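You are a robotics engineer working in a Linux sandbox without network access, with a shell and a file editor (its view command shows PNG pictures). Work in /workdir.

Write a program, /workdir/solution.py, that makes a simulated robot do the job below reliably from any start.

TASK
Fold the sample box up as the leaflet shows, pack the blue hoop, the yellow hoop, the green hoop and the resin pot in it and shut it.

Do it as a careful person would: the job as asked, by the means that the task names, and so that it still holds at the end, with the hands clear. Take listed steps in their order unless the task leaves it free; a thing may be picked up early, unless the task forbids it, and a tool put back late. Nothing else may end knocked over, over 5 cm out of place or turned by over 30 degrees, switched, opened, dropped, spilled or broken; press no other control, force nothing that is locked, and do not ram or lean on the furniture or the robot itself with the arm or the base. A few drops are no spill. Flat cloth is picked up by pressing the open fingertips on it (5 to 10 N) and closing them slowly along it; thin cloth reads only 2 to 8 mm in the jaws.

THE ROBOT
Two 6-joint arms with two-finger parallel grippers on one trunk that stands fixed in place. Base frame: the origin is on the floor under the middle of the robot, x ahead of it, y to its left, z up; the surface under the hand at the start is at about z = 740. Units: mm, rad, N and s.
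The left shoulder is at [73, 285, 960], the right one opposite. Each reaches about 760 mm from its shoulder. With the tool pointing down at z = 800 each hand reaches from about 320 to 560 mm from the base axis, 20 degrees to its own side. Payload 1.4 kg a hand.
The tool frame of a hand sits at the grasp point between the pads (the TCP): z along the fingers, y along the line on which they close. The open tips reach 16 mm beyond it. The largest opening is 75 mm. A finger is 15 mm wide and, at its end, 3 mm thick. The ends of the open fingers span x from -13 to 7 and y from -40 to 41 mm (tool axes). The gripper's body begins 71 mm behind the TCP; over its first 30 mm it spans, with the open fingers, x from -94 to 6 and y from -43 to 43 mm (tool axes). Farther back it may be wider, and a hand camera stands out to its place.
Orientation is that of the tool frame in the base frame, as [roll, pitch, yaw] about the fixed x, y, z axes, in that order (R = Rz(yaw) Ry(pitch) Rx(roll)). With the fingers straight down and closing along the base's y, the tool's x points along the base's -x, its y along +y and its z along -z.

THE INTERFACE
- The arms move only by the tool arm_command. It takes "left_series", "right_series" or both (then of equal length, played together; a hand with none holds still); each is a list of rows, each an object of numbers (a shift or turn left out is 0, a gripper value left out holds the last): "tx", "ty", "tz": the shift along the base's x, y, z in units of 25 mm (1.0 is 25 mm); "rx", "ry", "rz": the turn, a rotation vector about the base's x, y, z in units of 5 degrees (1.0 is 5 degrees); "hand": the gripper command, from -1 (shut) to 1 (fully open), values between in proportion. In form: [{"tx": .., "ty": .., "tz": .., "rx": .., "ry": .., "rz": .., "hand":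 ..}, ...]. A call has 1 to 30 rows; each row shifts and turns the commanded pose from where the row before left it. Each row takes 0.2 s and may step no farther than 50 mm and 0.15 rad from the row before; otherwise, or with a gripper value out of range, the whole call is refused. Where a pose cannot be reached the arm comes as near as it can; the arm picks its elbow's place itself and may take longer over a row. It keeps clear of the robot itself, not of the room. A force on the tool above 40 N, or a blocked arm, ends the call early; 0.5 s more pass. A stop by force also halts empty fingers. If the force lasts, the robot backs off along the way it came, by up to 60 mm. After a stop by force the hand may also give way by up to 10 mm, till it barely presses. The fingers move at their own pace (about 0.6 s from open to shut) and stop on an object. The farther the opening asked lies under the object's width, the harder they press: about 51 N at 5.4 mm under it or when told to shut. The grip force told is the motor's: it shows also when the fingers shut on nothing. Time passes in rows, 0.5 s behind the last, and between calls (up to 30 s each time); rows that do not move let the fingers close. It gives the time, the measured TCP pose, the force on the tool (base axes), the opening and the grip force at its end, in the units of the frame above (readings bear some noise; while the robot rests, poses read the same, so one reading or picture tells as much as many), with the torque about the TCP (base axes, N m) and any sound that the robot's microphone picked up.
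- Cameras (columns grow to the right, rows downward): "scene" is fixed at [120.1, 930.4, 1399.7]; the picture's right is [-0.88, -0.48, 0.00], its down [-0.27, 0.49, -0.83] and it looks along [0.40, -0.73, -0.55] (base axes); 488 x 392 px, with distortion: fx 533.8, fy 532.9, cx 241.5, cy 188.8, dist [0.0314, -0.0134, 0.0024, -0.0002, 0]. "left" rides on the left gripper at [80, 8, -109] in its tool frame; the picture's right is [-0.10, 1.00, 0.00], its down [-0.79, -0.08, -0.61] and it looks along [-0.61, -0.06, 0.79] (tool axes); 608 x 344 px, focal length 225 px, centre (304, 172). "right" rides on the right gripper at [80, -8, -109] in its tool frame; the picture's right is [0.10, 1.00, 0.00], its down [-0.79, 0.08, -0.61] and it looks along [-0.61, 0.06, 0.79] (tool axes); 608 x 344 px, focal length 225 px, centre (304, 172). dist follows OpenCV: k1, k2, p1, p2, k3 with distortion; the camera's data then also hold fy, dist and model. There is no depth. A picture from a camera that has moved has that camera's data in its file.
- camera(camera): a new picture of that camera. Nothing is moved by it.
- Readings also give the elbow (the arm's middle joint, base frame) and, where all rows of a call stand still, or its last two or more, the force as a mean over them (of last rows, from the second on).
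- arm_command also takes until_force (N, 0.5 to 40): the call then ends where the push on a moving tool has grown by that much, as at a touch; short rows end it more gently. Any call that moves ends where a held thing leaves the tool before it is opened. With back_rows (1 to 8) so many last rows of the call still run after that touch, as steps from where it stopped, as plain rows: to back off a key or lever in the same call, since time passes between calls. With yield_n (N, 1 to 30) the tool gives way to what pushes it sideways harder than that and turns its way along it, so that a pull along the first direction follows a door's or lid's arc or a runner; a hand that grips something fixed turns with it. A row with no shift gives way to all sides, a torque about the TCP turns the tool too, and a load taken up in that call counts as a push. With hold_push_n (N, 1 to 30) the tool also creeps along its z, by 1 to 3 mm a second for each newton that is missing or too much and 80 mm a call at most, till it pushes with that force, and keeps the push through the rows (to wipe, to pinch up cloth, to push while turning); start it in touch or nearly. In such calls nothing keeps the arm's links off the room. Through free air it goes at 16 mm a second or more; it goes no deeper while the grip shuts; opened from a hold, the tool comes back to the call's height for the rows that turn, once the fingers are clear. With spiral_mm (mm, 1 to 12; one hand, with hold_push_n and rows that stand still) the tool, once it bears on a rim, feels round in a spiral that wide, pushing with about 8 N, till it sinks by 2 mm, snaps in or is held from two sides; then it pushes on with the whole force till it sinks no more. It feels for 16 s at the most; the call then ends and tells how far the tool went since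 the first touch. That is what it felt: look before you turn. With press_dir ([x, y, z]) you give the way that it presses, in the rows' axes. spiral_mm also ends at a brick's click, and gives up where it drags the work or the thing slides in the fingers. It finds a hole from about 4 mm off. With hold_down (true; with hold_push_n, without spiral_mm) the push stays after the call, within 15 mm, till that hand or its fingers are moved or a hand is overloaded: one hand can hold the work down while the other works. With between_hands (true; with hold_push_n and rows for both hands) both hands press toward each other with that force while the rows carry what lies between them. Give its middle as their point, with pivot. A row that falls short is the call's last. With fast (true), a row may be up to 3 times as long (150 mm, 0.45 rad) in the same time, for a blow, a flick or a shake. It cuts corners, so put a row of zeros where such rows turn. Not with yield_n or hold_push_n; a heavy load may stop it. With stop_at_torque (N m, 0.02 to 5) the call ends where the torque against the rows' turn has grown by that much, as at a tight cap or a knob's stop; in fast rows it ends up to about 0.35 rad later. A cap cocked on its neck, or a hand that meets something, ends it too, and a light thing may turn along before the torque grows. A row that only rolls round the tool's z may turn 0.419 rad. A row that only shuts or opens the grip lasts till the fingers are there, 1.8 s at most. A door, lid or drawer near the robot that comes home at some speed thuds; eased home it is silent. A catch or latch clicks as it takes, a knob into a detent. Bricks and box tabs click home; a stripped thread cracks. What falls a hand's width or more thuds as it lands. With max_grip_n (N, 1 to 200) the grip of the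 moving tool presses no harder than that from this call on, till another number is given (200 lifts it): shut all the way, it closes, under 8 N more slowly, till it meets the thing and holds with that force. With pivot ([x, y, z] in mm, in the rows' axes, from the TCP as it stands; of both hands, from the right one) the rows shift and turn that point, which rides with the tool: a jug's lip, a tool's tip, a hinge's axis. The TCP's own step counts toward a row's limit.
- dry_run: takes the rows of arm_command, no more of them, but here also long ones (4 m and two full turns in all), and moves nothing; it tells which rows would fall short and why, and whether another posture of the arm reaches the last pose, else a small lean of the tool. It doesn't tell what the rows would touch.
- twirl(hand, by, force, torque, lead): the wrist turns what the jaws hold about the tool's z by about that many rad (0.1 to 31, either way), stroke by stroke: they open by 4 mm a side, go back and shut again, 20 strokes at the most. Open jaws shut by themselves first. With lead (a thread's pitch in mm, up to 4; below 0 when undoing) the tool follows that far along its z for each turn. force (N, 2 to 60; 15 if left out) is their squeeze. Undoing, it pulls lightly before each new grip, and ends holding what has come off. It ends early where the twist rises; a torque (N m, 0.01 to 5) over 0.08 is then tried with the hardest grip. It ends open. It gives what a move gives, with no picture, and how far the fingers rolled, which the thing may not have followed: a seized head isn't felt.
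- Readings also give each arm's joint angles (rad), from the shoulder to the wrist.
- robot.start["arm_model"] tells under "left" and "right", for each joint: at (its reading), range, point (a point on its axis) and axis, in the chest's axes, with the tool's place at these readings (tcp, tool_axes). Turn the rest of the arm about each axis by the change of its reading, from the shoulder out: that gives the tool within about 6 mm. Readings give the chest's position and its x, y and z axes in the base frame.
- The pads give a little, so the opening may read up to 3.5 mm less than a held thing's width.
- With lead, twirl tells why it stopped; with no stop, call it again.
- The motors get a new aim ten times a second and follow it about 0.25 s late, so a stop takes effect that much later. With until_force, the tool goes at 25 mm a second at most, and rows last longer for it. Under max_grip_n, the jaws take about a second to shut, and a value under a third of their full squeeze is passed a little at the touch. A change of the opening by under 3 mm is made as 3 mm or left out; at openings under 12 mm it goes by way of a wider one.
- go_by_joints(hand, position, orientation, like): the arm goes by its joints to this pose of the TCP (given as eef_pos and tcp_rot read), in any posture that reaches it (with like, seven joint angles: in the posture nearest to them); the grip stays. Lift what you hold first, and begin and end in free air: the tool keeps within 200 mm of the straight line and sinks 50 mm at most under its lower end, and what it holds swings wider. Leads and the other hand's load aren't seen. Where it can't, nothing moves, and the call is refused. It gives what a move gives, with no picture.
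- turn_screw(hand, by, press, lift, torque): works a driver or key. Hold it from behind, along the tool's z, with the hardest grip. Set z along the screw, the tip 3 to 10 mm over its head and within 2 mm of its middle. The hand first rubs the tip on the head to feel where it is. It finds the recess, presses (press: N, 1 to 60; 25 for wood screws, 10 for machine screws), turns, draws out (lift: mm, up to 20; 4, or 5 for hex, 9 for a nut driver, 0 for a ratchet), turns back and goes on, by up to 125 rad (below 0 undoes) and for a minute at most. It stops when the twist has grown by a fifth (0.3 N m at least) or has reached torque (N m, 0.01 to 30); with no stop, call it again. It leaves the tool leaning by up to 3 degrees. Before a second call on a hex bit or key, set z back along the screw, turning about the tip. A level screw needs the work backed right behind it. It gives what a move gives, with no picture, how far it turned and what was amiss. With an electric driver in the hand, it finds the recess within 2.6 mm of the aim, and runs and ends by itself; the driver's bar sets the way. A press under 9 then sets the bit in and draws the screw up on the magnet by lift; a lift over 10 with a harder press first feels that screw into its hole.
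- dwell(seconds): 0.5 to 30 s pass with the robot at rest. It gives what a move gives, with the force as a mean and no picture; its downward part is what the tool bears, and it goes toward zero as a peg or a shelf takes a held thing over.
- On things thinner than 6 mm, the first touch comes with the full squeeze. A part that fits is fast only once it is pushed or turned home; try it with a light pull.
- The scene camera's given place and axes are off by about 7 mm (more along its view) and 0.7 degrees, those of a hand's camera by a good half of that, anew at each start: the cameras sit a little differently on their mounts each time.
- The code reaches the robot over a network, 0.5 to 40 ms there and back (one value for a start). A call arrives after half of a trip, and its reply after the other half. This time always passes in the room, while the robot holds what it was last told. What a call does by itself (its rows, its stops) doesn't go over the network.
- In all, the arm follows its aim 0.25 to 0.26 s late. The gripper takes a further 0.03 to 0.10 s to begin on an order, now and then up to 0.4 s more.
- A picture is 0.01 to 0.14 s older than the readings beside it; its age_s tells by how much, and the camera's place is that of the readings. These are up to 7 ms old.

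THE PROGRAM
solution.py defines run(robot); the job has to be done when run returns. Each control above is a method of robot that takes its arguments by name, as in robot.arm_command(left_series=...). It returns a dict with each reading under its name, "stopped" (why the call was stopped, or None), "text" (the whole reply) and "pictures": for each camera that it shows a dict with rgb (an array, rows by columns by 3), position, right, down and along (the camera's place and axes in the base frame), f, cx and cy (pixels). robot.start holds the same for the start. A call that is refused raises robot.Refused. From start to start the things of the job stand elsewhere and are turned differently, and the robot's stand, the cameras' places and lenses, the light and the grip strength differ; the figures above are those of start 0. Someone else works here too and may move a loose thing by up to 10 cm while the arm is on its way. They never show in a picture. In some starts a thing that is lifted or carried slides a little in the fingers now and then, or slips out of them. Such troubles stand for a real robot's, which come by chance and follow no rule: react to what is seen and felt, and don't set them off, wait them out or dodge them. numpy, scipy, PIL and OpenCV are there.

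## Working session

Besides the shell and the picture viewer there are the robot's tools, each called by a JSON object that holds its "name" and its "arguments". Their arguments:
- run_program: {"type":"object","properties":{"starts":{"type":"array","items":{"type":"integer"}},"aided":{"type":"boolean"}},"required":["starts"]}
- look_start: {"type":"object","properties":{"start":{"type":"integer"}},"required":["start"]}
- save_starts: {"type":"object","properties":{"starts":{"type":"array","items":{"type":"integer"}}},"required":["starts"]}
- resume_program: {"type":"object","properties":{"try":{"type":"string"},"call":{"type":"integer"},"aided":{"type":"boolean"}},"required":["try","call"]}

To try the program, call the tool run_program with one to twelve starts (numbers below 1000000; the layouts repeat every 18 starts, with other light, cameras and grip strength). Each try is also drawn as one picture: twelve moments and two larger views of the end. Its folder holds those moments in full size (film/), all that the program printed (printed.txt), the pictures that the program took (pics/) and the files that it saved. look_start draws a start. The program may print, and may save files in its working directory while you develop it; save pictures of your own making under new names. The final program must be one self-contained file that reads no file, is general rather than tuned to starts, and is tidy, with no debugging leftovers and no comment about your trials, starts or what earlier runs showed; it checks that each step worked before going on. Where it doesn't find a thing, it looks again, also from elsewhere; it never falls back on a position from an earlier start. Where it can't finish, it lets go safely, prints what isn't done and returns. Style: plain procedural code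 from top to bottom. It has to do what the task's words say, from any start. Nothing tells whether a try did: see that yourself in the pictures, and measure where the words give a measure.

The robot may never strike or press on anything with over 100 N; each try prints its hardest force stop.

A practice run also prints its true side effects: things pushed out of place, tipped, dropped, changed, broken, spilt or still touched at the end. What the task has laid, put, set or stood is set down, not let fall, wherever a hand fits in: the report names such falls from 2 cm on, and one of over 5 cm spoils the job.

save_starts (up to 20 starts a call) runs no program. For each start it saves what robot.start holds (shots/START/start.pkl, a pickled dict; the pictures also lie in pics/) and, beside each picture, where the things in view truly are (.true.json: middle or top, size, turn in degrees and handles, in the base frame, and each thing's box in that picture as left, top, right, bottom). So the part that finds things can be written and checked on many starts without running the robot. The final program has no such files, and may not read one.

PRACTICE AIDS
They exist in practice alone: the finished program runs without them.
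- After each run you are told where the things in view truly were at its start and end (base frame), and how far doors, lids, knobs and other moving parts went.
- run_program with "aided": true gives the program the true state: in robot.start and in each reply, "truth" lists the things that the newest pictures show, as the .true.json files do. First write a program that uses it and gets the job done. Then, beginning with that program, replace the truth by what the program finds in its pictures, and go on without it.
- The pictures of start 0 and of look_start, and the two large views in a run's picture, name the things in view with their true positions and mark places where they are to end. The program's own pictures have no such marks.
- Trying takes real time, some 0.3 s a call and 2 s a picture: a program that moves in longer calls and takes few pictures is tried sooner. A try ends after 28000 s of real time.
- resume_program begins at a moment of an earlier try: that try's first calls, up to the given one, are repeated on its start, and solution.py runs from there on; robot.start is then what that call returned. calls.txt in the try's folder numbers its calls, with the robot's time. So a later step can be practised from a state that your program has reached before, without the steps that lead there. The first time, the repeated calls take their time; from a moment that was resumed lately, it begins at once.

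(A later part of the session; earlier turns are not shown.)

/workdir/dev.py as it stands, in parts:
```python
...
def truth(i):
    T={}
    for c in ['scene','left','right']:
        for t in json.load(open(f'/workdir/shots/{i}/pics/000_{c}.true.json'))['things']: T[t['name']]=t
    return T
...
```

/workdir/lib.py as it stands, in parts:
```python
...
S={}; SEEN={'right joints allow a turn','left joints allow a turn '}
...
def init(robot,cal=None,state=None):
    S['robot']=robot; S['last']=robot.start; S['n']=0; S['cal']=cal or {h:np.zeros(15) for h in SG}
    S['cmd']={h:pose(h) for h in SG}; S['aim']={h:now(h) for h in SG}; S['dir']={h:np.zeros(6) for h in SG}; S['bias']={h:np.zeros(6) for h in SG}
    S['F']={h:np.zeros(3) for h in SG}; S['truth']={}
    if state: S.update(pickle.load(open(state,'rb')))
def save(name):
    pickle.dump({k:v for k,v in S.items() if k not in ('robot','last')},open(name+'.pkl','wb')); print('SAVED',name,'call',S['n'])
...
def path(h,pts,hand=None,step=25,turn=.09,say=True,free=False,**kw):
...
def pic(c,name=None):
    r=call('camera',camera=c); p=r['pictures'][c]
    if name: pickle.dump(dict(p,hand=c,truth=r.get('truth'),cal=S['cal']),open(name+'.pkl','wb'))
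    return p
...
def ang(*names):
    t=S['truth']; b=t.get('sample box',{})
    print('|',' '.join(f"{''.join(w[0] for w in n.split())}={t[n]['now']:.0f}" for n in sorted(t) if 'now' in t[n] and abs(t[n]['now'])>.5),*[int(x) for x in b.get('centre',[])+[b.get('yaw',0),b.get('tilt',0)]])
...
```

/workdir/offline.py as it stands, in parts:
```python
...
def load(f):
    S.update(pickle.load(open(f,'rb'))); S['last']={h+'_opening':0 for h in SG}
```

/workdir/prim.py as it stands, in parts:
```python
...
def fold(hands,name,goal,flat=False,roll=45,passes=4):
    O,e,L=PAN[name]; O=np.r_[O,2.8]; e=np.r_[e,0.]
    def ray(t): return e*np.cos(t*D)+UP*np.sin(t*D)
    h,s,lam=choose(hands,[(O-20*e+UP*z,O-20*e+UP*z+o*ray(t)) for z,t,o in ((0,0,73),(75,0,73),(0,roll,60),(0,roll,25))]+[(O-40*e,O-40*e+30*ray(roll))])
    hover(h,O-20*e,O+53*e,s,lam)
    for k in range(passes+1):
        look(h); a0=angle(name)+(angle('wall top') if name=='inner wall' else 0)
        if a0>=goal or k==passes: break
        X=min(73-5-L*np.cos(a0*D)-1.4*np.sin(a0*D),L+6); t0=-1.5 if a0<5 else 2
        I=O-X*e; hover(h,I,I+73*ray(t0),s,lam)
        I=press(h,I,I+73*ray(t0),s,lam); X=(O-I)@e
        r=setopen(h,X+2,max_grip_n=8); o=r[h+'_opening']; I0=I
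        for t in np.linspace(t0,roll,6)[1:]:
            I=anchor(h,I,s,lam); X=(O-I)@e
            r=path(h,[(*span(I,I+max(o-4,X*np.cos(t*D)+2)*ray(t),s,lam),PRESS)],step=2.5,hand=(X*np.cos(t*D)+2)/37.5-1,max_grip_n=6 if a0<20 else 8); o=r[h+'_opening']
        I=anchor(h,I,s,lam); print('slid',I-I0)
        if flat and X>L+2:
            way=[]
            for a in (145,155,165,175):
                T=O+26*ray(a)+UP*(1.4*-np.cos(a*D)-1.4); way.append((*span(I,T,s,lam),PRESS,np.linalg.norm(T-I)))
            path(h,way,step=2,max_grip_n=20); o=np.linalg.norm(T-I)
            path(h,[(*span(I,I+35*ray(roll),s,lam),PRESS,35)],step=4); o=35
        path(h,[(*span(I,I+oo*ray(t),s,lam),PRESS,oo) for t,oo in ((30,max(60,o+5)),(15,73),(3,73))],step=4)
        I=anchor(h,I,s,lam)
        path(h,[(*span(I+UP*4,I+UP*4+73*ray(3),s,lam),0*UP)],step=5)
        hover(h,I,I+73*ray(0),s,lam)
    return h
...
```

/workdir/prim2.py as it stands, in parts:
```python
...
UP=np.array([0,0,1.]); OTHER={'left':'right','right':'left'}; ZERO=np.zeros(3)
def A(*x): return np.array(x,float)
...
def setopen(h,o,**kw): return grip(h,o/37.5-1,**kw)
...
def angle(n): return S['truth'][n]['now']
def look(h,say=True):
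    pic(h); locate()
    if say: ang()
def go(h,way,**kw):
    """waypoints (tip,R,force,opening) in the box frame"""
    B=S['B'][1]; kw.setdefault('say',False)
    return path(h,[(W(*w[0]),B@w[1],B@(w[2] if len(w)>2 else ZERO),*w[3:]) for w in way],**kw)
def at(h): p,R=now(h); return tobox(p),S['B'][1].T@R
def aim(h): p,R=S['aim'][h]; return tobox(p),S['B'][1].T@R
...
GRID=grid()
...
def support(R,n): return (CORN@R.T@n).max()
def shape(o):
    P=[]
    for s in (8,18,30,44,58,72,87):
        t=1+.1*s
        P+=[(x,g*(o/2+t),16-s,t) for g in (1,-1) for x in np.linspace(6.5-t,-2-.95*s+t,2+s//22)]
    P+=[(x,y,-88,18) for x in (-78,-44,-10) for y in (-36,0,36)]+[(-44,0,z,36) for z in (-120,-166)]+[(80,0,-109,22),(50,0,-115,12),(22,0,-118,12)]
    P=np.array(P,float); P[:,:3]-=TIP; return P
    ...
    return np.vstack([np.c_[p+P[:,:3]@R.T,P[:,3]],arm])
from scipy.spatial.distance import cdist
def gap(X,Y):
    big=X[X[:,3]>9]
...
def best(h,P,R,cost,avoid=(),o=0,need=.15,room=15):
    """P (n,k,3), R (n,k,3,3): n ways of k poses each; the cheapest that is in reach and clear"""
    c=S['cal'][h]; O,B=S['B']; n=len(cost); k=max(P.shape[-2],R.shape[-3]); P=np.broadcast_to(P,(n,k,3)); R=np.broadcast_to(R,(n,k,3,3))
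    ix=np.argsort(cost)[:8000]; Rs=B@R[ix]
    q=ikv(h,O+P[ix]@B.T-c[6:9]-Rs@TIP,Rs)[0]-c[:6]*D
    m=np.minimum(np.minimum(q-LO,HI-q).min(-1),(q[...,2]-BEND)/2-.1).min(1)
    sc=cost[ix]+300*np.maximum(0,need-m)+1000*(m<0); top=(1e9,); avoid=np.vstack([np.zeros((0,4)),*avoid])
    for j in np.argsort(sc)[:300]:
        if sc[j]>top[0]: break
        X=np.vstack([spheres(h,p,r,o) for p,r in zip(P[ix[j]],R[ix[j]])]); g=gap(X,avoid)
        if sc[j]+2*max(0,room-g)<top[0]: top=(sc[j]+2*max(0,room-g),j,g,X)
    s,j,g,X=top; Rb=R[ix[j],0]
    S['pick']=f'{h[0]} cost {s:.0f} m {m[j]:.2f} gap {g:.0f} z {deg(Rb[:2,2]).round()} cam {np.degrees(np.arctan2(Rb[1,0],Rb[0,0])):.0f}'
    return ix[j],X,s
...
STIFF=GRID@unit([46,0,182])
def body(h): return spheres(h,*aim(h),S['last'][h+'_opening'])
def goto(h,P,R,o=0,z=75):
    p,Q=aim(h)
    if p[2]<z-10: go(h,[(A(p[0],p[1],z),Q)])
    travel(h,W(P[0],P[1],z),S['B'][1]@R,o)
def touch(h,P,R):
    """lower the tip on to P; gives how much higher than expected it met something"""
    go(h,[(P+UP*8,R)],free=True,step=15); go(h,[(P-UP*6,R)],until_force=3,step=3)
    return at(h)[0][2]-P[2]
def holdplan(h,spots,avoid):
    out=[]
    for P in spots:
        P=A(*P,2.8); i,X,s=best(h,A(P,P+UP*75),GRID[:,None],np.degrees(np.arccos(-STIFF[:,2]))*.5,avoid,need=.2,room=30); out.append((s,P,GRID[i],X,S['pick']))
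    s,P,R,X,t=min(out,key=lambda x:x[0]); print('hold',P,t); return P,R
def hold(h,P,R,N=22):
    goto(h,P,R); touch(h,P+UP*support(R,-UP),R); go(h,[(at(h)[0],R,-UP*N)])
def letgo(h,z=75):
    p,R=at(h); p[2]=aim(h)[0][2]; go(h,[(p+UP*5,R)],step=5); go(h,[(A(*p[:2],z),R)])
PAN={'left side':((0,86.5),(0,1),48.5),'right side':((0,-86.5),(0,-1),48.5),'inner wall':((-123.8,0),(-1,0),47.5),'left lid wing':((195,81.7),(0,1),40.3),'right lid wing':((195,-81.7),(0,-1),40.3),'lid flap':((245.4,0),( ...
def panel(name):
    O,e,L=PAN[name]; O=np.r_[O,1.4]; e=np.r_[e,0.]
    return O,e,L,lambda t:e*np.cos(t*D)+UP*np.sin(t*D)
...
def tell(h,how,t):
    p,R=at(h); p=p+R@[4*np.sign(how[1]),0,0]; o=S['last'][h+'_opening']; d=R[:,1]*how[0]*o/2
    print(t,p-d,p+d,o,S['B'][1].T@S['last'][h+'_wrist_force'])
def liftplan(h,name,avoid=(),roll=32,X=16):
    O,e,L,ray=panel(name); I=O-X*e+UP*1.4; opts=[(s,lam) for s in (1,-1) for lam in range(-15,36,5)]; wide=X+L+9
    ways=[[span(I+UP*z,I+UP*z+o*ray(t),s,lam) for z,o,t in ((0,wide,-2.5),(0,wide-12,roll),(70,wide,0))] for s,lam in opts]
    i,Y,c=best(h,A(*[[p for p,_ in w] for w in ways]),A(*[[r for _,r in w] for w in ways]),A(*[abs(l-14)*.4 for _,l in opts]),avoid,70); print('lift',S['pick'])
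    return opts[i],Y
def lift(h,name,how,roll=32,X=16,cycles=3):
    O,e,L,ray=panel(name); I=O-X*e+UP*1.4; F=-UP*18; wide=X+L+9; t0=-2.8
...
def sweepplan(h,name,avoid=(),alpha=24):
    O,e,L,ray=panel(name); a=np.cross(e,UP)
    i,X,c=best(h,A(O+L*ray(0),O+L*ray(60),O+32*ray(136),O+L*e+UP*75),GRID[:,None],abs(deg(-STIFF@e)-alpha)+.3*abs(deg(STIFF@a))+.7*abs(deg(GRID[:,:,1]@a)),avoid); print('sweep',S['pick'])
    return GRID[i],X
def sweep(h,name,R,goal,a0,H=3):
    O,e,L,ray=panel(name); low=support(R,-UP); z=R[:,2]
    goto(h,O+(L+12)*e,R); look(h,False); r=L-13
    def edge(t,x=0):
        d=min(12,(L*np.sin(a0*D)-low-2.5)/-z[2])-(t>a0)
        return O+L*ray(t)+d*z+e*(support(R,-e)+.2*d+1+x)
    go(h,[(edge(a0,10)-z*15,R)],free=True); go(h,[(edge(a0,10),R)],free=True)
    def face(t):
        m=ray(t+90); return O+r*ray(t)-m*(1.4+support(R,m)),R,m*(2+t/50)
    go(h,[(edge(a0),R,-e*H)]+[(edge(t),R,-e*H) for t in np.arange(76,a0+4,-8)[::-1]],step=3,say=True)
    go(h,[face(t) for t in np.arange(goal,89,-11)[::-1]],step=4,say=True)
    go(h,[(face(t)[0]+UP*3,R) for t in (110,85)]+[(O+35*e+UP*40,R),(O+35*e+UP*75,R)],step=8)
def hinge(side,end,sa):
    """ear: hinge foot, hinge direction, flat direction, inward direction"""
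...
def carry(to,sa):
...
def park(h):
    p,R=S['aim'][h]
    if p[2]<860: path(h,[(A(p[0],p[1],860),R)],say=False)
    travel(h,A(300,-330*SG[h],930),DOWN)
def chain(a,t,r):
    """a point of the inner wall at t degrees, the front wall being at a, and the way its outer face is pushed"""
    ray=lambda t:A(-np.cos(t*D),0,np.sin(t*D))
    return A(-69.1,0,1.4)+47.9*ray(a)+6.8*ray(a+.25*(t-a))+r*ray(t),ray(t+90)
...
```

```bash
cd /workdir; ls runs/044_start0/pics runs/045_start0/pics; python3 -c "
import cv2,glob
fs=sorted(glob.glob('runs/044_start0/pics/*left.png'))+sorted(glob.glob('runs/044_start0/pics/*right.png'))[:1]
ims=[cv2.resize(cv2.imread(f)[::-1,::-1],None,fx=2,fy=2,interpolation=cv2.INTER_CUBIC) for f in fs]
import numpy as np
cv2.imwrite('v/a.png',np.vstack(ims));print(fs)"
```

```text
runs/044_start0/pics:
354_scene.json
354_scene.png
357_scene.json
357_scene.png
360_scene.json
360_scene.png
361_right.json
361_right.png
362_left.json
362_left.png
364_scene.json
364_scene.png
366_scene.json
366_scene.png
367_right.json
367_right.png

runs/045_start0/pics:
363_left.json
363_left.png
365_scene.json
365_scene.png
367_scene.json
367_scene.png
369_scene.json
369_scene.png
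371_scene.json
371_scene.png
374_scene.json
374_scene.png
376_scene.json
376_scene.png
377_right.json
377_right.png
['runs/044_start0/pics/362_left.png', 'runs/044_start0/pics/361_right.png']
```

View /workdir/v/a.png

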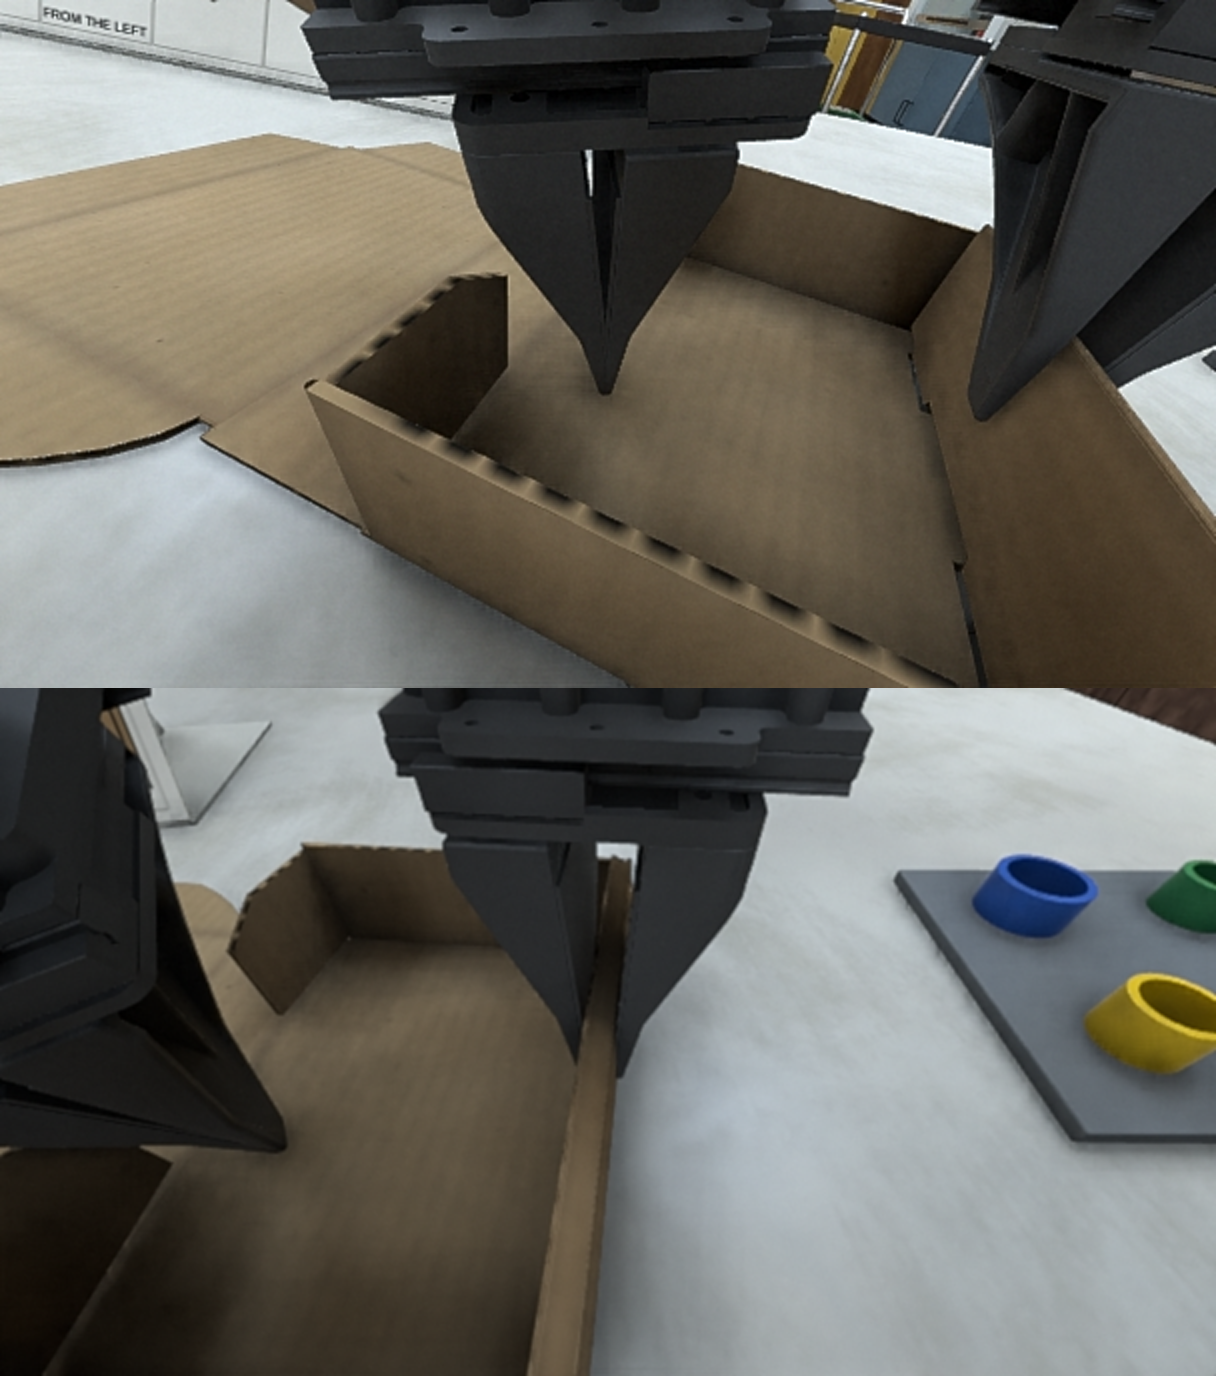

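```bash
cd /workdir; cat >> prim2.py <<'E'
def fine(*n): print(*[f"{k}={S['truth'][k]['now']}" for k in n if k in S['truth']])
def sounds(r): return [l for l in r['text'].split('\n') if 'click' in l or 'sound' in l]
E
cat > solution.py <<'E'
import sys; sys.path.insert(0,'/workdir')
from prim2 import *
def run(robot):
    init(robot,state='/workdir/runs/044_start0/hard.pkl')
    h='right'; g='left'
    def rep(r,h): print(r[h+'_opening'],r[h+'_wrist_force'],at(h)[0],sounds(r),end=' '); pic('scene'); fine('front wall','wall top','inner wall','left side','right side')
    rep(setopen(h,0,max_grip_n=10),h)
    letgo(g,80)
    opts=[]
    for v in (40,55,70):
        P=A(-64.5,v,54); i,X,s=best(g,A(P,P+UP*25),GRID[:,None],np.degrees(np.arccos(-STIFF[:,2]))*.5,[body(h)],need=.2,room=15); opts.append((s,P,GRID[i],S['pick']))
    s,P,R,t=min(opts,key=lambda x:x[0]); print(P,t)
    go(g,[(A(20,P[1],80),R),(P+UP*25,R)],free=True)
    print(touch(g,P+UP*support(R,-UP),R)); p=at(g)[0]; save('ontop')
    for f in (8,16,24,32): rep(go(g,[(p-UP*f/10,R,-UP*f)],max_grip_n=200),g)
    pic(g)
    rep(setopen(h,30,max_grip_n=200),h)
    letgo(g,80); pic('scene'); ang(); p,R=aim(h)
    go(h,[(p+UP*60,R)]); pic('scene'); ang(); pic(h)
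E
```

```text
(no output)
```

{"name": "resume_program", "arguments": {"try": "044_start0", "call": 307, "aided": true}}

```text
start 0: the program ran to its end; ended at 577 s after 24 calls; force stops 0; side effects: sample box inner is still touched; picture: runs/046_start0/film.png
truly, at the start (base frame, mm): sample box middle [375.0, 17.0, 741.0], turned -80.0 degrees; blue hoop middle [428.0, -212.0, 758.0], turned 169.0 degrees; sample box inside top [377.0, 17.0, 743.0], turned -80.0 degrees; yellow hoop middle [350.0, -197.0, 758.0], turned 169.0 degrees; green hoop middle [413.0, -295.0, 758.0], turned 169.0 degrees; resin pot middle [334.0, -280.0, 759.0], turned 169.0 degrees; sample box front wall middle [283.0, 1.0, 741.0], turned to -0.0 degrees (shut 90.0, open 0.0); sample box wall top middle [256.0, -3.0, 741.0], turned to -0.0 degrees (shut 90.0, open 0.0); sample box inner wall middle [230.0, -8.0, 741.0], turned to -0.0 degrees (shut 90.0, open 0.0); sample box left front ear middle [263.0, 110.0, 741.0], turned to -0.0 degrees (shut 90.0, open 0.0); sample box right front ear middle [300.0, -108.0, 741.0], turned to -0.0 degrees (shut 90.0, open 0.0); sample board middle [381.0, -246.0, 744.0], turned 169.0 degrees; sample box left side middle [357.0, 126.0, 741.0], turned to 0.0 degrees (shut 90.0, open 0.0); sample box right side middle [394.0, -92.0, 741.0], turned to 0.0 degrees (shut 90.0, open 0.0); sample box back wall middle [467.0, 33.0, 741.0], turned to -0.0 degrees (shut 90.0, open 0.0); sample box left back ear middle [448.0, 141.0, 741.0], turned to 0.0 degrees (shut 90.0, open 0.0)
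truly, at the end (base frame, mm): sample box middle [374.0, 69.0, 741.0], turned -16.0 degrees; blue hoop middle [428.0, -212.0, 758.0], turned 169.0 degrees; sample box inside top [375.0, 71.0, 743.0], turned -16.0 degrees; yellow hoop middle [350.0, -197.0, 758.0], turned 169.0 degrees; green hoop middle [413.0, -295.0, 758.0], turned 169.0 degrees; resin pot middle [334.0, -280.0, 759.0], turned 169.0 degrees; sample box inner wall middle [360.0, 18.0, 774.0], turned to 103.2 degrees (shut 90.0, open 0.0); sample box front wall middle [356.0, 2.0, 766.0], turned to 87.8 degrees (shut 90.0, open 0.0); sample box wall top middle [356.0, 3.0, 792.0], turned to 46.6 degrees (shut 90.0, open 0.0); sample box right front ear middle [413.0, -10.0, 767.0], turned to 89.4 degrees (shut 90.0, open 0.0); sample box left front ear middle [300.0, 21.0, 767.0], turned to 89.4 degrees (shut 90.0, open 0.0); sample box left back ear middle [334.0, 151.0, 767.0], turned to 86.1 degrees (shut 90.0, open 0.0); sample box left side middle [290.0, 93.0, 766.0], turned to 87.7 degrees (shut 90.0, open 0.0); sample box right side middle [458.0, 46.0, 766.0], turned to 87.9 degrees (shut 90.0, open 0.0); sample box back wall middle [399.0, 159.0, 741.0], turned to -0.0 degrees (shut 90.0, open 0.0); sample box right back ear middle [450.0, 118.0, 766.0], turned to 87.5 degrees (shut 90.0, open 0.0)
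truly, parts that move: sample box front wall turns from 90 (shut) to 0 (open) degrees: -0 at the start, -0 to 90.6 on the way, 87.8 at the end; sample box wall top turns from 90 (shut) to 0 (open) degrees: -0 at the start, -0 to 59.8 on the way, 46.6 at the end; sample box inner wall turns from 90 (shut) to 0 (open) degrees: -0 at the start, -0 to 121.8 on the way, 103.2 at the end; sample box left front ear turns from 90 (shut) to 0 (open) degrees: -0 at the start, -0 to 90 on the way, 89.4 at the end; sample box right front ear turns from 90 (shut) to 0 (open) degrees: -0 at the start, -0 to 90 on the way, 89.4 at the end; sample box left side turns from 90 (shut) to 0 (open) degrees: 0 at the start, 0 to 87.9 on the way, 87.7 at the end; sample box right side turns from 90 (shut) to 0 (open) degrees: 0 at the start, 0 to 87.9 on the way, 87.9 at the end; sample box back wall turns from 90 (shut) to 0 (open) degrees: -0 at the start, -0 to -0 on the way, -0 at the end
8.8 [-0.5, -2.3, 6.7] [-65.3  -3.7  23.7] [] front wall=90.6 wall top=58.2 inner wall=120.7 left side=87.8 right side=87.8
[-64.5  40.   54. ] l cost 58 m 0.62 gap -12 z [-19.   5.] cam 1
TEXT 312 left hand out of reach, approached as far as the arm can: row 19 (row 19: the arm would meet the other arm; short by 1.0 mm and 0.087 rad)
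TEXT 313 left hand out of reach, approached as far as the arm can: row 1 (row 1: the arm would meet the other arm; short by 15.0 mm and 0.087 rad)
TEXT 314 left hand out of reach, approached as far as the arm can: row 1 (row 1: the arm would meet the other arm; short by 4.0 mm and 0.035 rad)
24.63968445809674
SAVED ontop call 314
TEXT 315 left hand out of reach, approached as far as the arm can: row 1 (row 1: the arm would meet the other arm; short by 3.0 mm and 0.087 rad)
0.0 [-1.4, 0.6, -0.3] [23.7 39.2 80.1] [] front wall=90.5 wall top=59.7 inner wall=119.7 left side=87.9 right side=87.9
TEXT 317 left hand out of reach, approached as far as the arm can: row 1 (row 1: the arm would meet the other arm; short by 4.0 mm and 0.087 rad)
0.0 [-0.8, 0.4, 0.7] [23.6 39.2 80.1] [] front wall=90.5 wall top=59.7 inner wall=119.7 left side=87.9 right side=87.9
TEXT 319 left hand out of reach, approached as far as the arm can: row 1 (row 1: the arm would meet the other arm; short by 4.0 mm and 0.087 rad)
0.0 [-1.2, 0.0, -0.3] [23.6 39.1 80.2] [] front wall=90.5 wall top=59.7 inner wall=119.7 left side=87.9 right side=87.9
TEXT 321 left hand out of reach, approached as far as the arm can: row 1 (row 1: the arm would meet the other arm; short by 4.0 mm and 0.07 rad)
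0.0 [-1.2, 0.8, 0.0] [23.6 39.1 80.2] [] front wall=90.5 wall top=59.8 inner wall=119.7 left side=87.9 right side=87.9
29.8 [0.6, 1.7, 1.6] [-62.3  -6.1  20.4] [] front wall=87.8 wall top=46.6 inner wall=103.5 left side=87.7 right side=87.9
| fw=88 iw=103 lbe=86 lfe=89 ls=88 rbe=88 rfe=89 rs=88 wt=47 374 69 741 -16 0
TEXT 329 right hand out of reach, approached as far as the arm can: row 1 (row 1: the arm would meet the other arm; short by 24.0 mm and 0.017 rad)
| fw=88 iw=103 lbe=86 lfe=89 ls=88 rbe=88 rfe=89 rs=88 wt=47 374 69 741 -16 0
```

```bash
cd /workdir; python3 - <<'E'
import re
s=open('prim2.py').read()
s=s.replace("""    for j in np.argsort(sc)[:300]:
""","""    if len(avoid):
        Z=shape(o)[-15:]; Y=avoid[avoid[:,3]>7]; jj=np.argsort(sc)[:3000]
        C=(O+P[ix[jj]]@B.T)[:,:,None]+np.einsum('nkij,sj->nksi',Rs[jj],Z[:,:3])
        g=(cKDTree(Y[:,:3]).query(C,k=1)); g=np.min([(cdist(C.reshape(-1,3),y[None,:3]).reshape(C.shape[:3])-y[3]-Z[:,3]).min((1,2)) for y in Y[np.unique(g[1])]],0)
        pre=sc+1e4; pre[jj]=sc[jj]+2*np.maximum(0,room-g)+3*np.maximum(0,8-g)
    else: pre=sc
    for j in np.argsort(pre)[:300]:
""").replace("if sc[j]>top[0]: break","if pre[j]>top[0]: break").replace("""if sc[j]+2*max(0,room-g)<top[0]: top=(sc[j]+2*max(0,room-g),j,g,X)""","""s=sc[j]+2*max(0,room-g)+3*max(0,8-g)
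        if s<top[0]: top=(s,j,g,X)""").replace("from scipy.spatial.distance import cdist","from scipy.spatial.distance import cdist\nfrom scipy.spatial import cKDTree")
open('prim2.py','w').write(s)
E
cat offline.py; cat > /tmp/o.py <<'E'
import sys; sys.path.insert(0,'/workdir')
from offline import *
import time
load('/workdir/runs/044_start0/hard.pkl')
S['last']['right_opening']=9
for v in (40,55,70,82):
    t=time.time(); P=A(-64.5,v,54); i,X,s=best('left',A(P,P+UP*25),GRID[:,None],np.degrees(np.arccos(-STIFF[:,2]))*.5,[body('right')],need=.2,room=15); print(v,S['pick'],time.time()-t)
E
python3 /tmp/o.py
```

```text
from prim2 import *
def load(f):
    S.update(pickle.load(open(f,'rb'))); S['last']={h+'_opening':0 for h in SG}
40 l cost 32 m 0.67 gap 8 z [-24. -17.] cam 147 0.11567568778991699
55 l cost 47 m 0.72 gap 5 z [-24.  -5.] cam 147 0.10811758041381836
70 l cost 61 m 0.72 gap 2 z [-41. -15.] cam 79 0.15279507637023926
82 l cost 48 m 0.53 gap 5 z [-12. -37.] cam 4 0.1765117645263672
```

```bash
cd /workdir
cat > solution.py <<'E'
import sys; sys.path.insert(0,'/workdir')
from prim2 import *
def run(robot):
    init(robot,state='/workdir/runs/044_start0/hard.pkl')
    h='right'; g='left'
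    def rep(r,h): print(r[h+'_opening'],r[h+'_wrist_force'],at(h)[0],sounds(r),end=' '); pic('scene'); fine('front wall','wall top','inner wall','left side','right side')
    rep(setopen(h,0,max_grip_n=10),h)
    letgo(g,80)
    opts=[]
    for v in (25,40,55):
        P=A(-64.5,v,54); i,X,s=best(g,A(P,P+UP*15),GRID[:,None],np.degrees(np.arccos(-STIFF[:,2]))*.5,[body(h)],need=.2,room=15); opts.append((s,P,GRID[i],S['pick']))
    s,P,R,t=min(opts,key=lambda x:x[0]); print(P,t)
    go(g,[(A(60,P[1],80),aim(g)[1]),(A(60,P[1],80),R),(P+UP*15,R)],free=True)
    print(touch(g,P+UP*support(R,-UP),R)); p=at(g)[0]; save('ontop')
    for f in (8,16,24,32): rep(go(g,[(p-UP*f/10,R,-UP*f)]),g)
    pic(g)
    rep(setopen(h,30,max_grip_n=200),h)
    letgo(g,70); go(g,[(A(60,P[1],80),R)]); pic('scene'); ang(); p,R=aim(h)
    go(h,[(p+UP*60,R)]); pic('scene'); ang(); pic(h)
E
```

```text
(no output)
```

{"name": "resume_program", "arguments": {"try": "044_start0", "call": 307, "aided": true}}

```text
start 0: the program ran to its end; ended at 582 s after 25 calls; force stops 0; side effects: none; picture: runs/047_start0/film.png
truly, at the start (base frame, mm): sample box middle [375.0, 17.0, 741.0], turned -80.0 degrees; blue hoop middle [428.0, -212.0, 758.0], turned 169.0 degrees; sample box inside top [377.0, 17.0, 743.0], turned -80.0 degrees; yellow hoop middle [350.0, -197.0, 758.0], turned 169.0 degrees; green hoop middle [413.0, -295.0, 758.0], turned 169.0 degrees; resin pot middle [334.0, -280.0, 759.0], turned 169.0 degrees; sample box front wall middle [283.0, 1.0, 741.0], turned to -0.0 degrees (shut 90.0, open 0.0); sample box wall top middle [256.0, -3.0, 741.0], turned to -0.0 degrees (shut 90.0, open 0.0); sample box inner wall middle [230.0, -8.0, 741.0],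 turned to -0.0 degrees (shut 90.0, open 0.0); sample box left front ear middle [263.0, 110.0, 741.0], turned to -0.0 degrees (shut 90.0, open 0.0); sample box right front ear middle [300.0, -108.0, 741.0], turned to -0.0 degrees (shut 90.0, open 0.0); sample board middle [381.0, -246.0, 744.0], turned 169.0 degrees; sample box left side middle [357.0, 126.0, 741.0], turned to 0.0 degrees (shut 90.0, open 0.0); sample box right side middle [394.0, -92.0, 741.0], turned to 0.0 degrees (shut 90.0, open 0.0); sample box back wall middle [467.0, 33.0, 741.0], turned to -0.0 degrees (shut 90.0, open 0.0); sample box left back ear middle [448.0, 141.0, 741.0], turned to 0.0 degrees (shut 90.0, open 0.0)
truly, at the end (base frame, mm): sample box middle [374.0, 75.0, 742.0], turned -16.0 degrees; blue hoop middle [428.0, -212.0, 758.0], turned 169.0 degrees; sample box inside top [375.0, 77.0, 743.0], turned -16.0 degrees; yellow hoop middle [350.0, -197.0, 758.0], turned 169.0 degrees; green hoop middle [413.0, -295.0, 758.0], turned 169.0 degrees; resin pot middle [334.0, -280.0, 759.0], turned 169.0 degrees; sample box wall top middle [356.0, 12.0, 790.0], turned to 89.2 degrees (shut 90.0, open 0.0); sample box left back ear middle [335.0, 156.0, 766.0], turned to 86.2 degrees (shut 90.0, open 0.0); sample box front wall middle [355.0, 8.0, 766.0], turned to 89.4 degrees (shut 90.0, open 0.0); sample box inner wall middle [357.0, 15.0, 766.0], turned to 89.9 degrees (shut 90.0, open 0.0); sample box left front ear middle [301.0, 27.0, 766.0], turned to 89.6 degrees (shut 90.0, open 0.0); sample box back wall middle [400.0, 165.0, 742.0], turned to -0.0 degrees (shut 90.0, open 0.0); sample box left side middle [291.0, 99.0, 766.0], turned to 89.2 degrees (shut 90.0, open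 0.0); sample box right back ear middle [450.0, 123.0, 766.0], turned to 87.5 degrees (shut 90.0, open 0.0); sample box right side middle [458.0, 51.0, 766.0], turned to 89.3 degrees (shut 90.0, open 0.0); sample box lid middle [424.0, 250.0, 742.0], turned to 0.0 degrees (shut 90.0, open 0.0)
truly, parts that move: sample box front wall turns from 90 (shut) to 0 (open) degrees: -0 at the start, -0 to 90.6 on the way, 89.4 at the end; sample box wall top turns from 90 (shut) to 0 (open) degrees: -0 at the start, -0 to 89.2 on the way, 89.2 at the end; sample box inner wall turns from 90 (shut) to 0 (open) degrees: -0 at the start, -0 to 121.8 on the way, 89.9 at the end; sample box left front ear turns from 90 (shut) to 0 (open) degrees: -0 at the start, -0 to 89.6 on the way, 89.6 at the end; sample box right front ear turns from 90 (shut) to 0 (open) degrees: -0 at the start, -0 to -0 on the way, -0 at the end; sample box left side turns from 90 (shut) to 0 (open) degrees: 0 at the start, 0 to 89.2 on the way, 89.2 at the end; sample box right side turns from 90 (shut) to 0 (open) degrees: 0 at the start, 0 to 89.3 on the way, 89.3 at the end; sample box back wall turns from 90 (shut) to 0 (open) degrees: -0 at the start, -1 to -0 on the way, -0 at the end
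8.8 [-0.5, -2.3, 6.7] [-65.3  -3.7  23.7] [] front wall=90.6 wall top=58.2 inner wall=120.7 left side=87.8 right side=87.8
[-64.5  40.   54. ] l cost 29 m 0.67 gap 10 z [-24. -17.] cam 147
-1.023152419986836
SAVED ontop call 314
0.0 [-1.3, 3.4, 12.9] [-63.1  40.7  52.2] [] front wall=90.5 wall top=60.2 inner wall=119.3 left side=88.0 right side=88.0
0.0 [-1.7, 6.5, 24.6] [-62.9  42.   50.1] [] front wall=90.5 wall top=61.2 inner wall=118.3 left side=88.0 right side=88.0
0.0 [-2.3, 4.9, 27.4] [-61.2  45.9  45.2] [] front wall=90.5 wall top=61.4 inner wall=118.2 left side=88.0 right side=88.0
0.0 [-2.6, 6.3, 33.4] [-60.6  47.5  42. ] [] front wall=89.7 wall top=77.3 inner wall=103.1 left side=88.7 right side=88.7
30.4 [-2.8, -2.4, 1.1] [-65.7  -4.7  25. ] ['heard: click, click'] front wall=89.5 wall top=87.2 inner wall=93.3 left side=89.0 right side=89.0
| fw=89 iw=90 lbe=86 lfe=90 ls=89 rbe=88 rs=89 wt=89 374 75 742 -16 0
| fw=89 iw=90 lbe=86 lfe=90 ls=89 rbe=88 rs=89 wt=89 374 75 742 -16 0
```

```bash
cd /workdir; tail -3 runs/047_start0/calls.txt; python3 -c "
import cv2,glob
fs=sorted(glob.glob('runs/047_start0/pics/*left.png'))[-1:]+sorted(glob.glob('runs/047_start0/pics/*right.png'))[-1:]
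ims=[cv2.resize(cv2.imread(f)[::-1,::-1],None,fx=1.7,fy=1.7,interpolation=cv2.INTER_CUBIC) for f in fs]
import numpy as np
cv2.imwrite('v/a.png',np.vstack(ims));print(fs)"
```

```text
330 581.6 s arm_command
331 581.7 s camera
332 581.7 s camera
['runs/047_start0/pics/380_left.png', 'runs/047_start0/pics/389_right.png']
```

View /workdir/v/a.png

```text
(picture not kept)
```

```bash
cd /workdir; cat half.txt | tr '\n' ';'; echo; cat dev.py; python3 -c "
from dev import *
for i in range(18):
    t=truth(i); b=t['sample box']; L=[k for k in t if 'leaf' in k]
    print(i,b['centre'][:2],b['yaw']+90,t['sample board']['centre'][:2],t['sample board']['yaw'],[(t[k]['centre'],t[k]['yaw'],t[k]['size']) for k in L])
"
```

```text
-1.713000000000000114e+02 0.000000000000000000e+00;-1.713000000000000114e+02 2.900000000000000000e+01;-1.743000000000000114e+02 3.100000000000000000e+01;-1.743000000000000114e+02 6.400000000000000000e+01;-1.713000000000000114e+02 6.600000000000000000e+01;-1.713000000000000114e+02 8.070000000000000284e+01;-1.240000000000000000e+02 8.350000000000000000e+01;-1.210000000000000000e+02 8.350000000000000000e+01;-1.210000000000000000e+02 9.000000000000000000e+01;-1.260000000000000000e+02 9.000000000000000000e+01;-1.260000000000000000e+02 1.225000000000000000e+02;-1.045000000000000000e+02 1.330000000000000000e+02;-6.700000000000000000e+01 1.330000000000000000e+02;-6.700000000000000000e+01 1.350000000000000000e+02;6.700000000000000000e+01 1.350000000000000000e+02;6.700000000000000000e+01 1.330000000000000000e+02;1.010000000000000000e+02 1.330000000000000000e+02;1.207000000000000028e+02 1.225000000000000000e+02;1.207000000000000028e+02 9.000000000000000000e+01;1.240000000000000000e+02 8.300000000000000000e+01;1.255000000000000000e+02 9.200000000000000000e+01;1.300000000000000000e+02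 9.850000000000000000e+01;1.450000000000000000e+02 1.105000000000000000e+02;1.660000000000000000e+02 1.220000000000000000e+02;2.225000000000000000e+02 1.220000000000000000e+02;2.375000000000000000e+02 8.300000000000000000e+01;2.454000000000000057e+02 8.300000000000000000e+01;2.454000000000000057e+02 7.700000000000000000e+01;2.841999999999999886e+02 6.500000000000000000e+01;2.841999999999999886e+02 0.000000000000000000e+00;
import numpy as np, cv2, pickle, json
from scipy.spatial.transform import Rotation as Rot
def ray(p,uv):
    uv=np.atleast_2d(np.array(uv,float))
    K=np.array([[p['f'],0,p['cx']],[0,p.get('fy',p['f']),p['cy']],[0,0,1]])
    n=cv2.undistortPoints(uv[:,None],K,np.array(p.get('dist',np.zeros(5)),float))[:,0]
    return n[:,:1]*np.array(p['right'])+n[:,1:]*np.array(p['down'])+np.array(p['along'])
def hit(p,uv,z=740):
    r=ray(p,uv); o=np.array(p['position'])
    return o+r*((z-o[2])/r[:,2:3])
def start(i): return pickle.load(open(f'/workdir/shots/{i}/start.pkl','rb'))
def truth(i):
    T={}
    for c in ['scene','left','right']:
        for t in json.load(open(f'/workdir/shots/{i}/pics/000_{c}.true.json'))['things']: T[t['name']]=t
    return T
def topview(p,x0,x1,y0,y1,s,z=740):
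    X,Y=np.meshgrid(np.arange(x1,x0,-s),np.arange(y1,y0,-s),indexing='ij')
    P=np.stack([X,Y,np.full_like(X,z)],-1).reshape(-1,3)-np.array(p['position'])
    C=P@np.array([p['right'],p['down'],p['along']]).T
    n=C[:,:2]/C[:,2:]
    k=np.array(p.get('dist',np.zeros(5)));r2=(n**2).sum(1,keepdims=True)
    x,y=n[:,:1],n[:,1:]
    n=n*(1+k[0]*r2+k[1]*r2**2)+np.hstack([2*k[2]*x*y+k[3]*(r2+2*x*x),k[2]*(r2+2*y*y)+2*k[3]*x*y])
    u=(n[:,0]*p['f']+p['cx']);v=(n[:,1]*p.get('fy',p['f'])+p['cy'])
    u[C[:,2]<=0]=-9
    return cv2.remap(p['rgb'],u.reshape(X.shape).astype('f4'),v.reshape(X.shape).astype('f4'),cv2.INTER_CUBIC)
0 [375.0, 17.0] 10.0 [381.0, -246.0] 169.0 []Traceback (most recent call last):
  File "<string>", line 5, in <module>
    print(i,b['centre'][:2],b['yaw']+90,t['sample board']['centre'][:2],t['sample board']['yaw'],[(t[k]['centre'],t[k]['yaw'],t[k]['size']) for k in L])
                                        ~^^^^^^^^^^^^^^^^
KeyError: 'sample board'
```

View /workdir/start0/pics/000_scene.png

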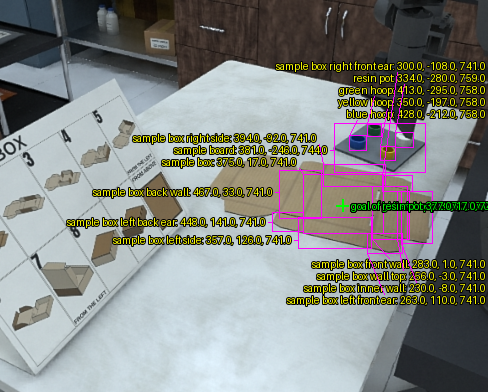

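```bash
cd /workdir; python3 - <<'E'
s=open('prim2.py').read()
s=s.replace("    return opts[i],Y\n","    S['cost']=c; return opts[i],Y\n").replace("    return GRID[i],X\n","    S['cost']=c; return GRID[i],X\n").replace("print('hold',P,t); return P,R","print('hold',P,t); S['cost']=s; return P,R")
s=s.replace("""    go(h,[face(t) for t in np.arange(goal,89,-11)[::-1]],step=4,say=True)
    go(h,[(face(t)[0]+UP*3,R) for t in (110,85)]""","""    go(h,[face(t) for t in np.arange(goal,89,-11)[::-1]],step=4,say=True)
    if goal>170: go(h,[(face(goal)[0],R,-UP*13)],say=True)
    go(h,[(face(t)[0]+UP*3,R) for t in (135,110,85) if t<goal]""")
s+='''
def crease(name,goal,spots,cycles=2):
    out=[]
    for h in SG:
        R,X=sweepplan(h,name); c=S['cost']; H=holdplan(OTHER[h],spots,[X]); out.append((c+S['cost'],h,R,H))
    c,h,R,H=min(out,key=lambda x:x[0]); g=OTHER[h]
    how,X=liftplan(h,name,[body(g)],32,7); lift(h,name,how,32,7,cycles); look(h); a0=angle(name) if name in S['truth'] else 13
    O,e,L,ray=panel(name); goto(h,O+(L+12)*e,R); hold(g,*H)
    sweep(h,name,R,goal,min(a0,15)-1); letgo(g); park(g); look(h); park(h)
'''
open('prim2.py','w').write(s)
E
cat > solution.py <<'E'
import sys; sys.path.insert(0,'/workdir')
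from prim2 import *
def run(robot):
    init(robot,state='/workdir/runs/047_start0/ontop.pkl')
    h='right'; g='left'; p=at(g)[0]; R=aim(g)[1]
    for f in (16,32): go(g,[(p-UP*f/10,R,-UP*f)])
    print(sounds(setopen(h,30,max_grip_n=200)))
    letgo(g,70); go(g,[(A(60,40,80),R)]); park(g); p,R=aim(h); go(h,[(p+UP*60,R)]); look(h); park(h); save('locked')
    carry((380,-20,90),90); park('left'); park('right'); save('at90')
    crease('right lid wing',175,[(u,v) for u in (140,190,225) for v in (20,55)]); save('wing1')
    crease('left lid wing',175,[(u,v) for u in (140,190,225) for v in (-20,-55)]); save('wing2')
    crease('lid flap',175,[(u,v) for u in (135,160) for v in (-30,0,30)]); save('flap'); pic('scene'); print(list(S['truth']))
E
```

```text
(no output)
```

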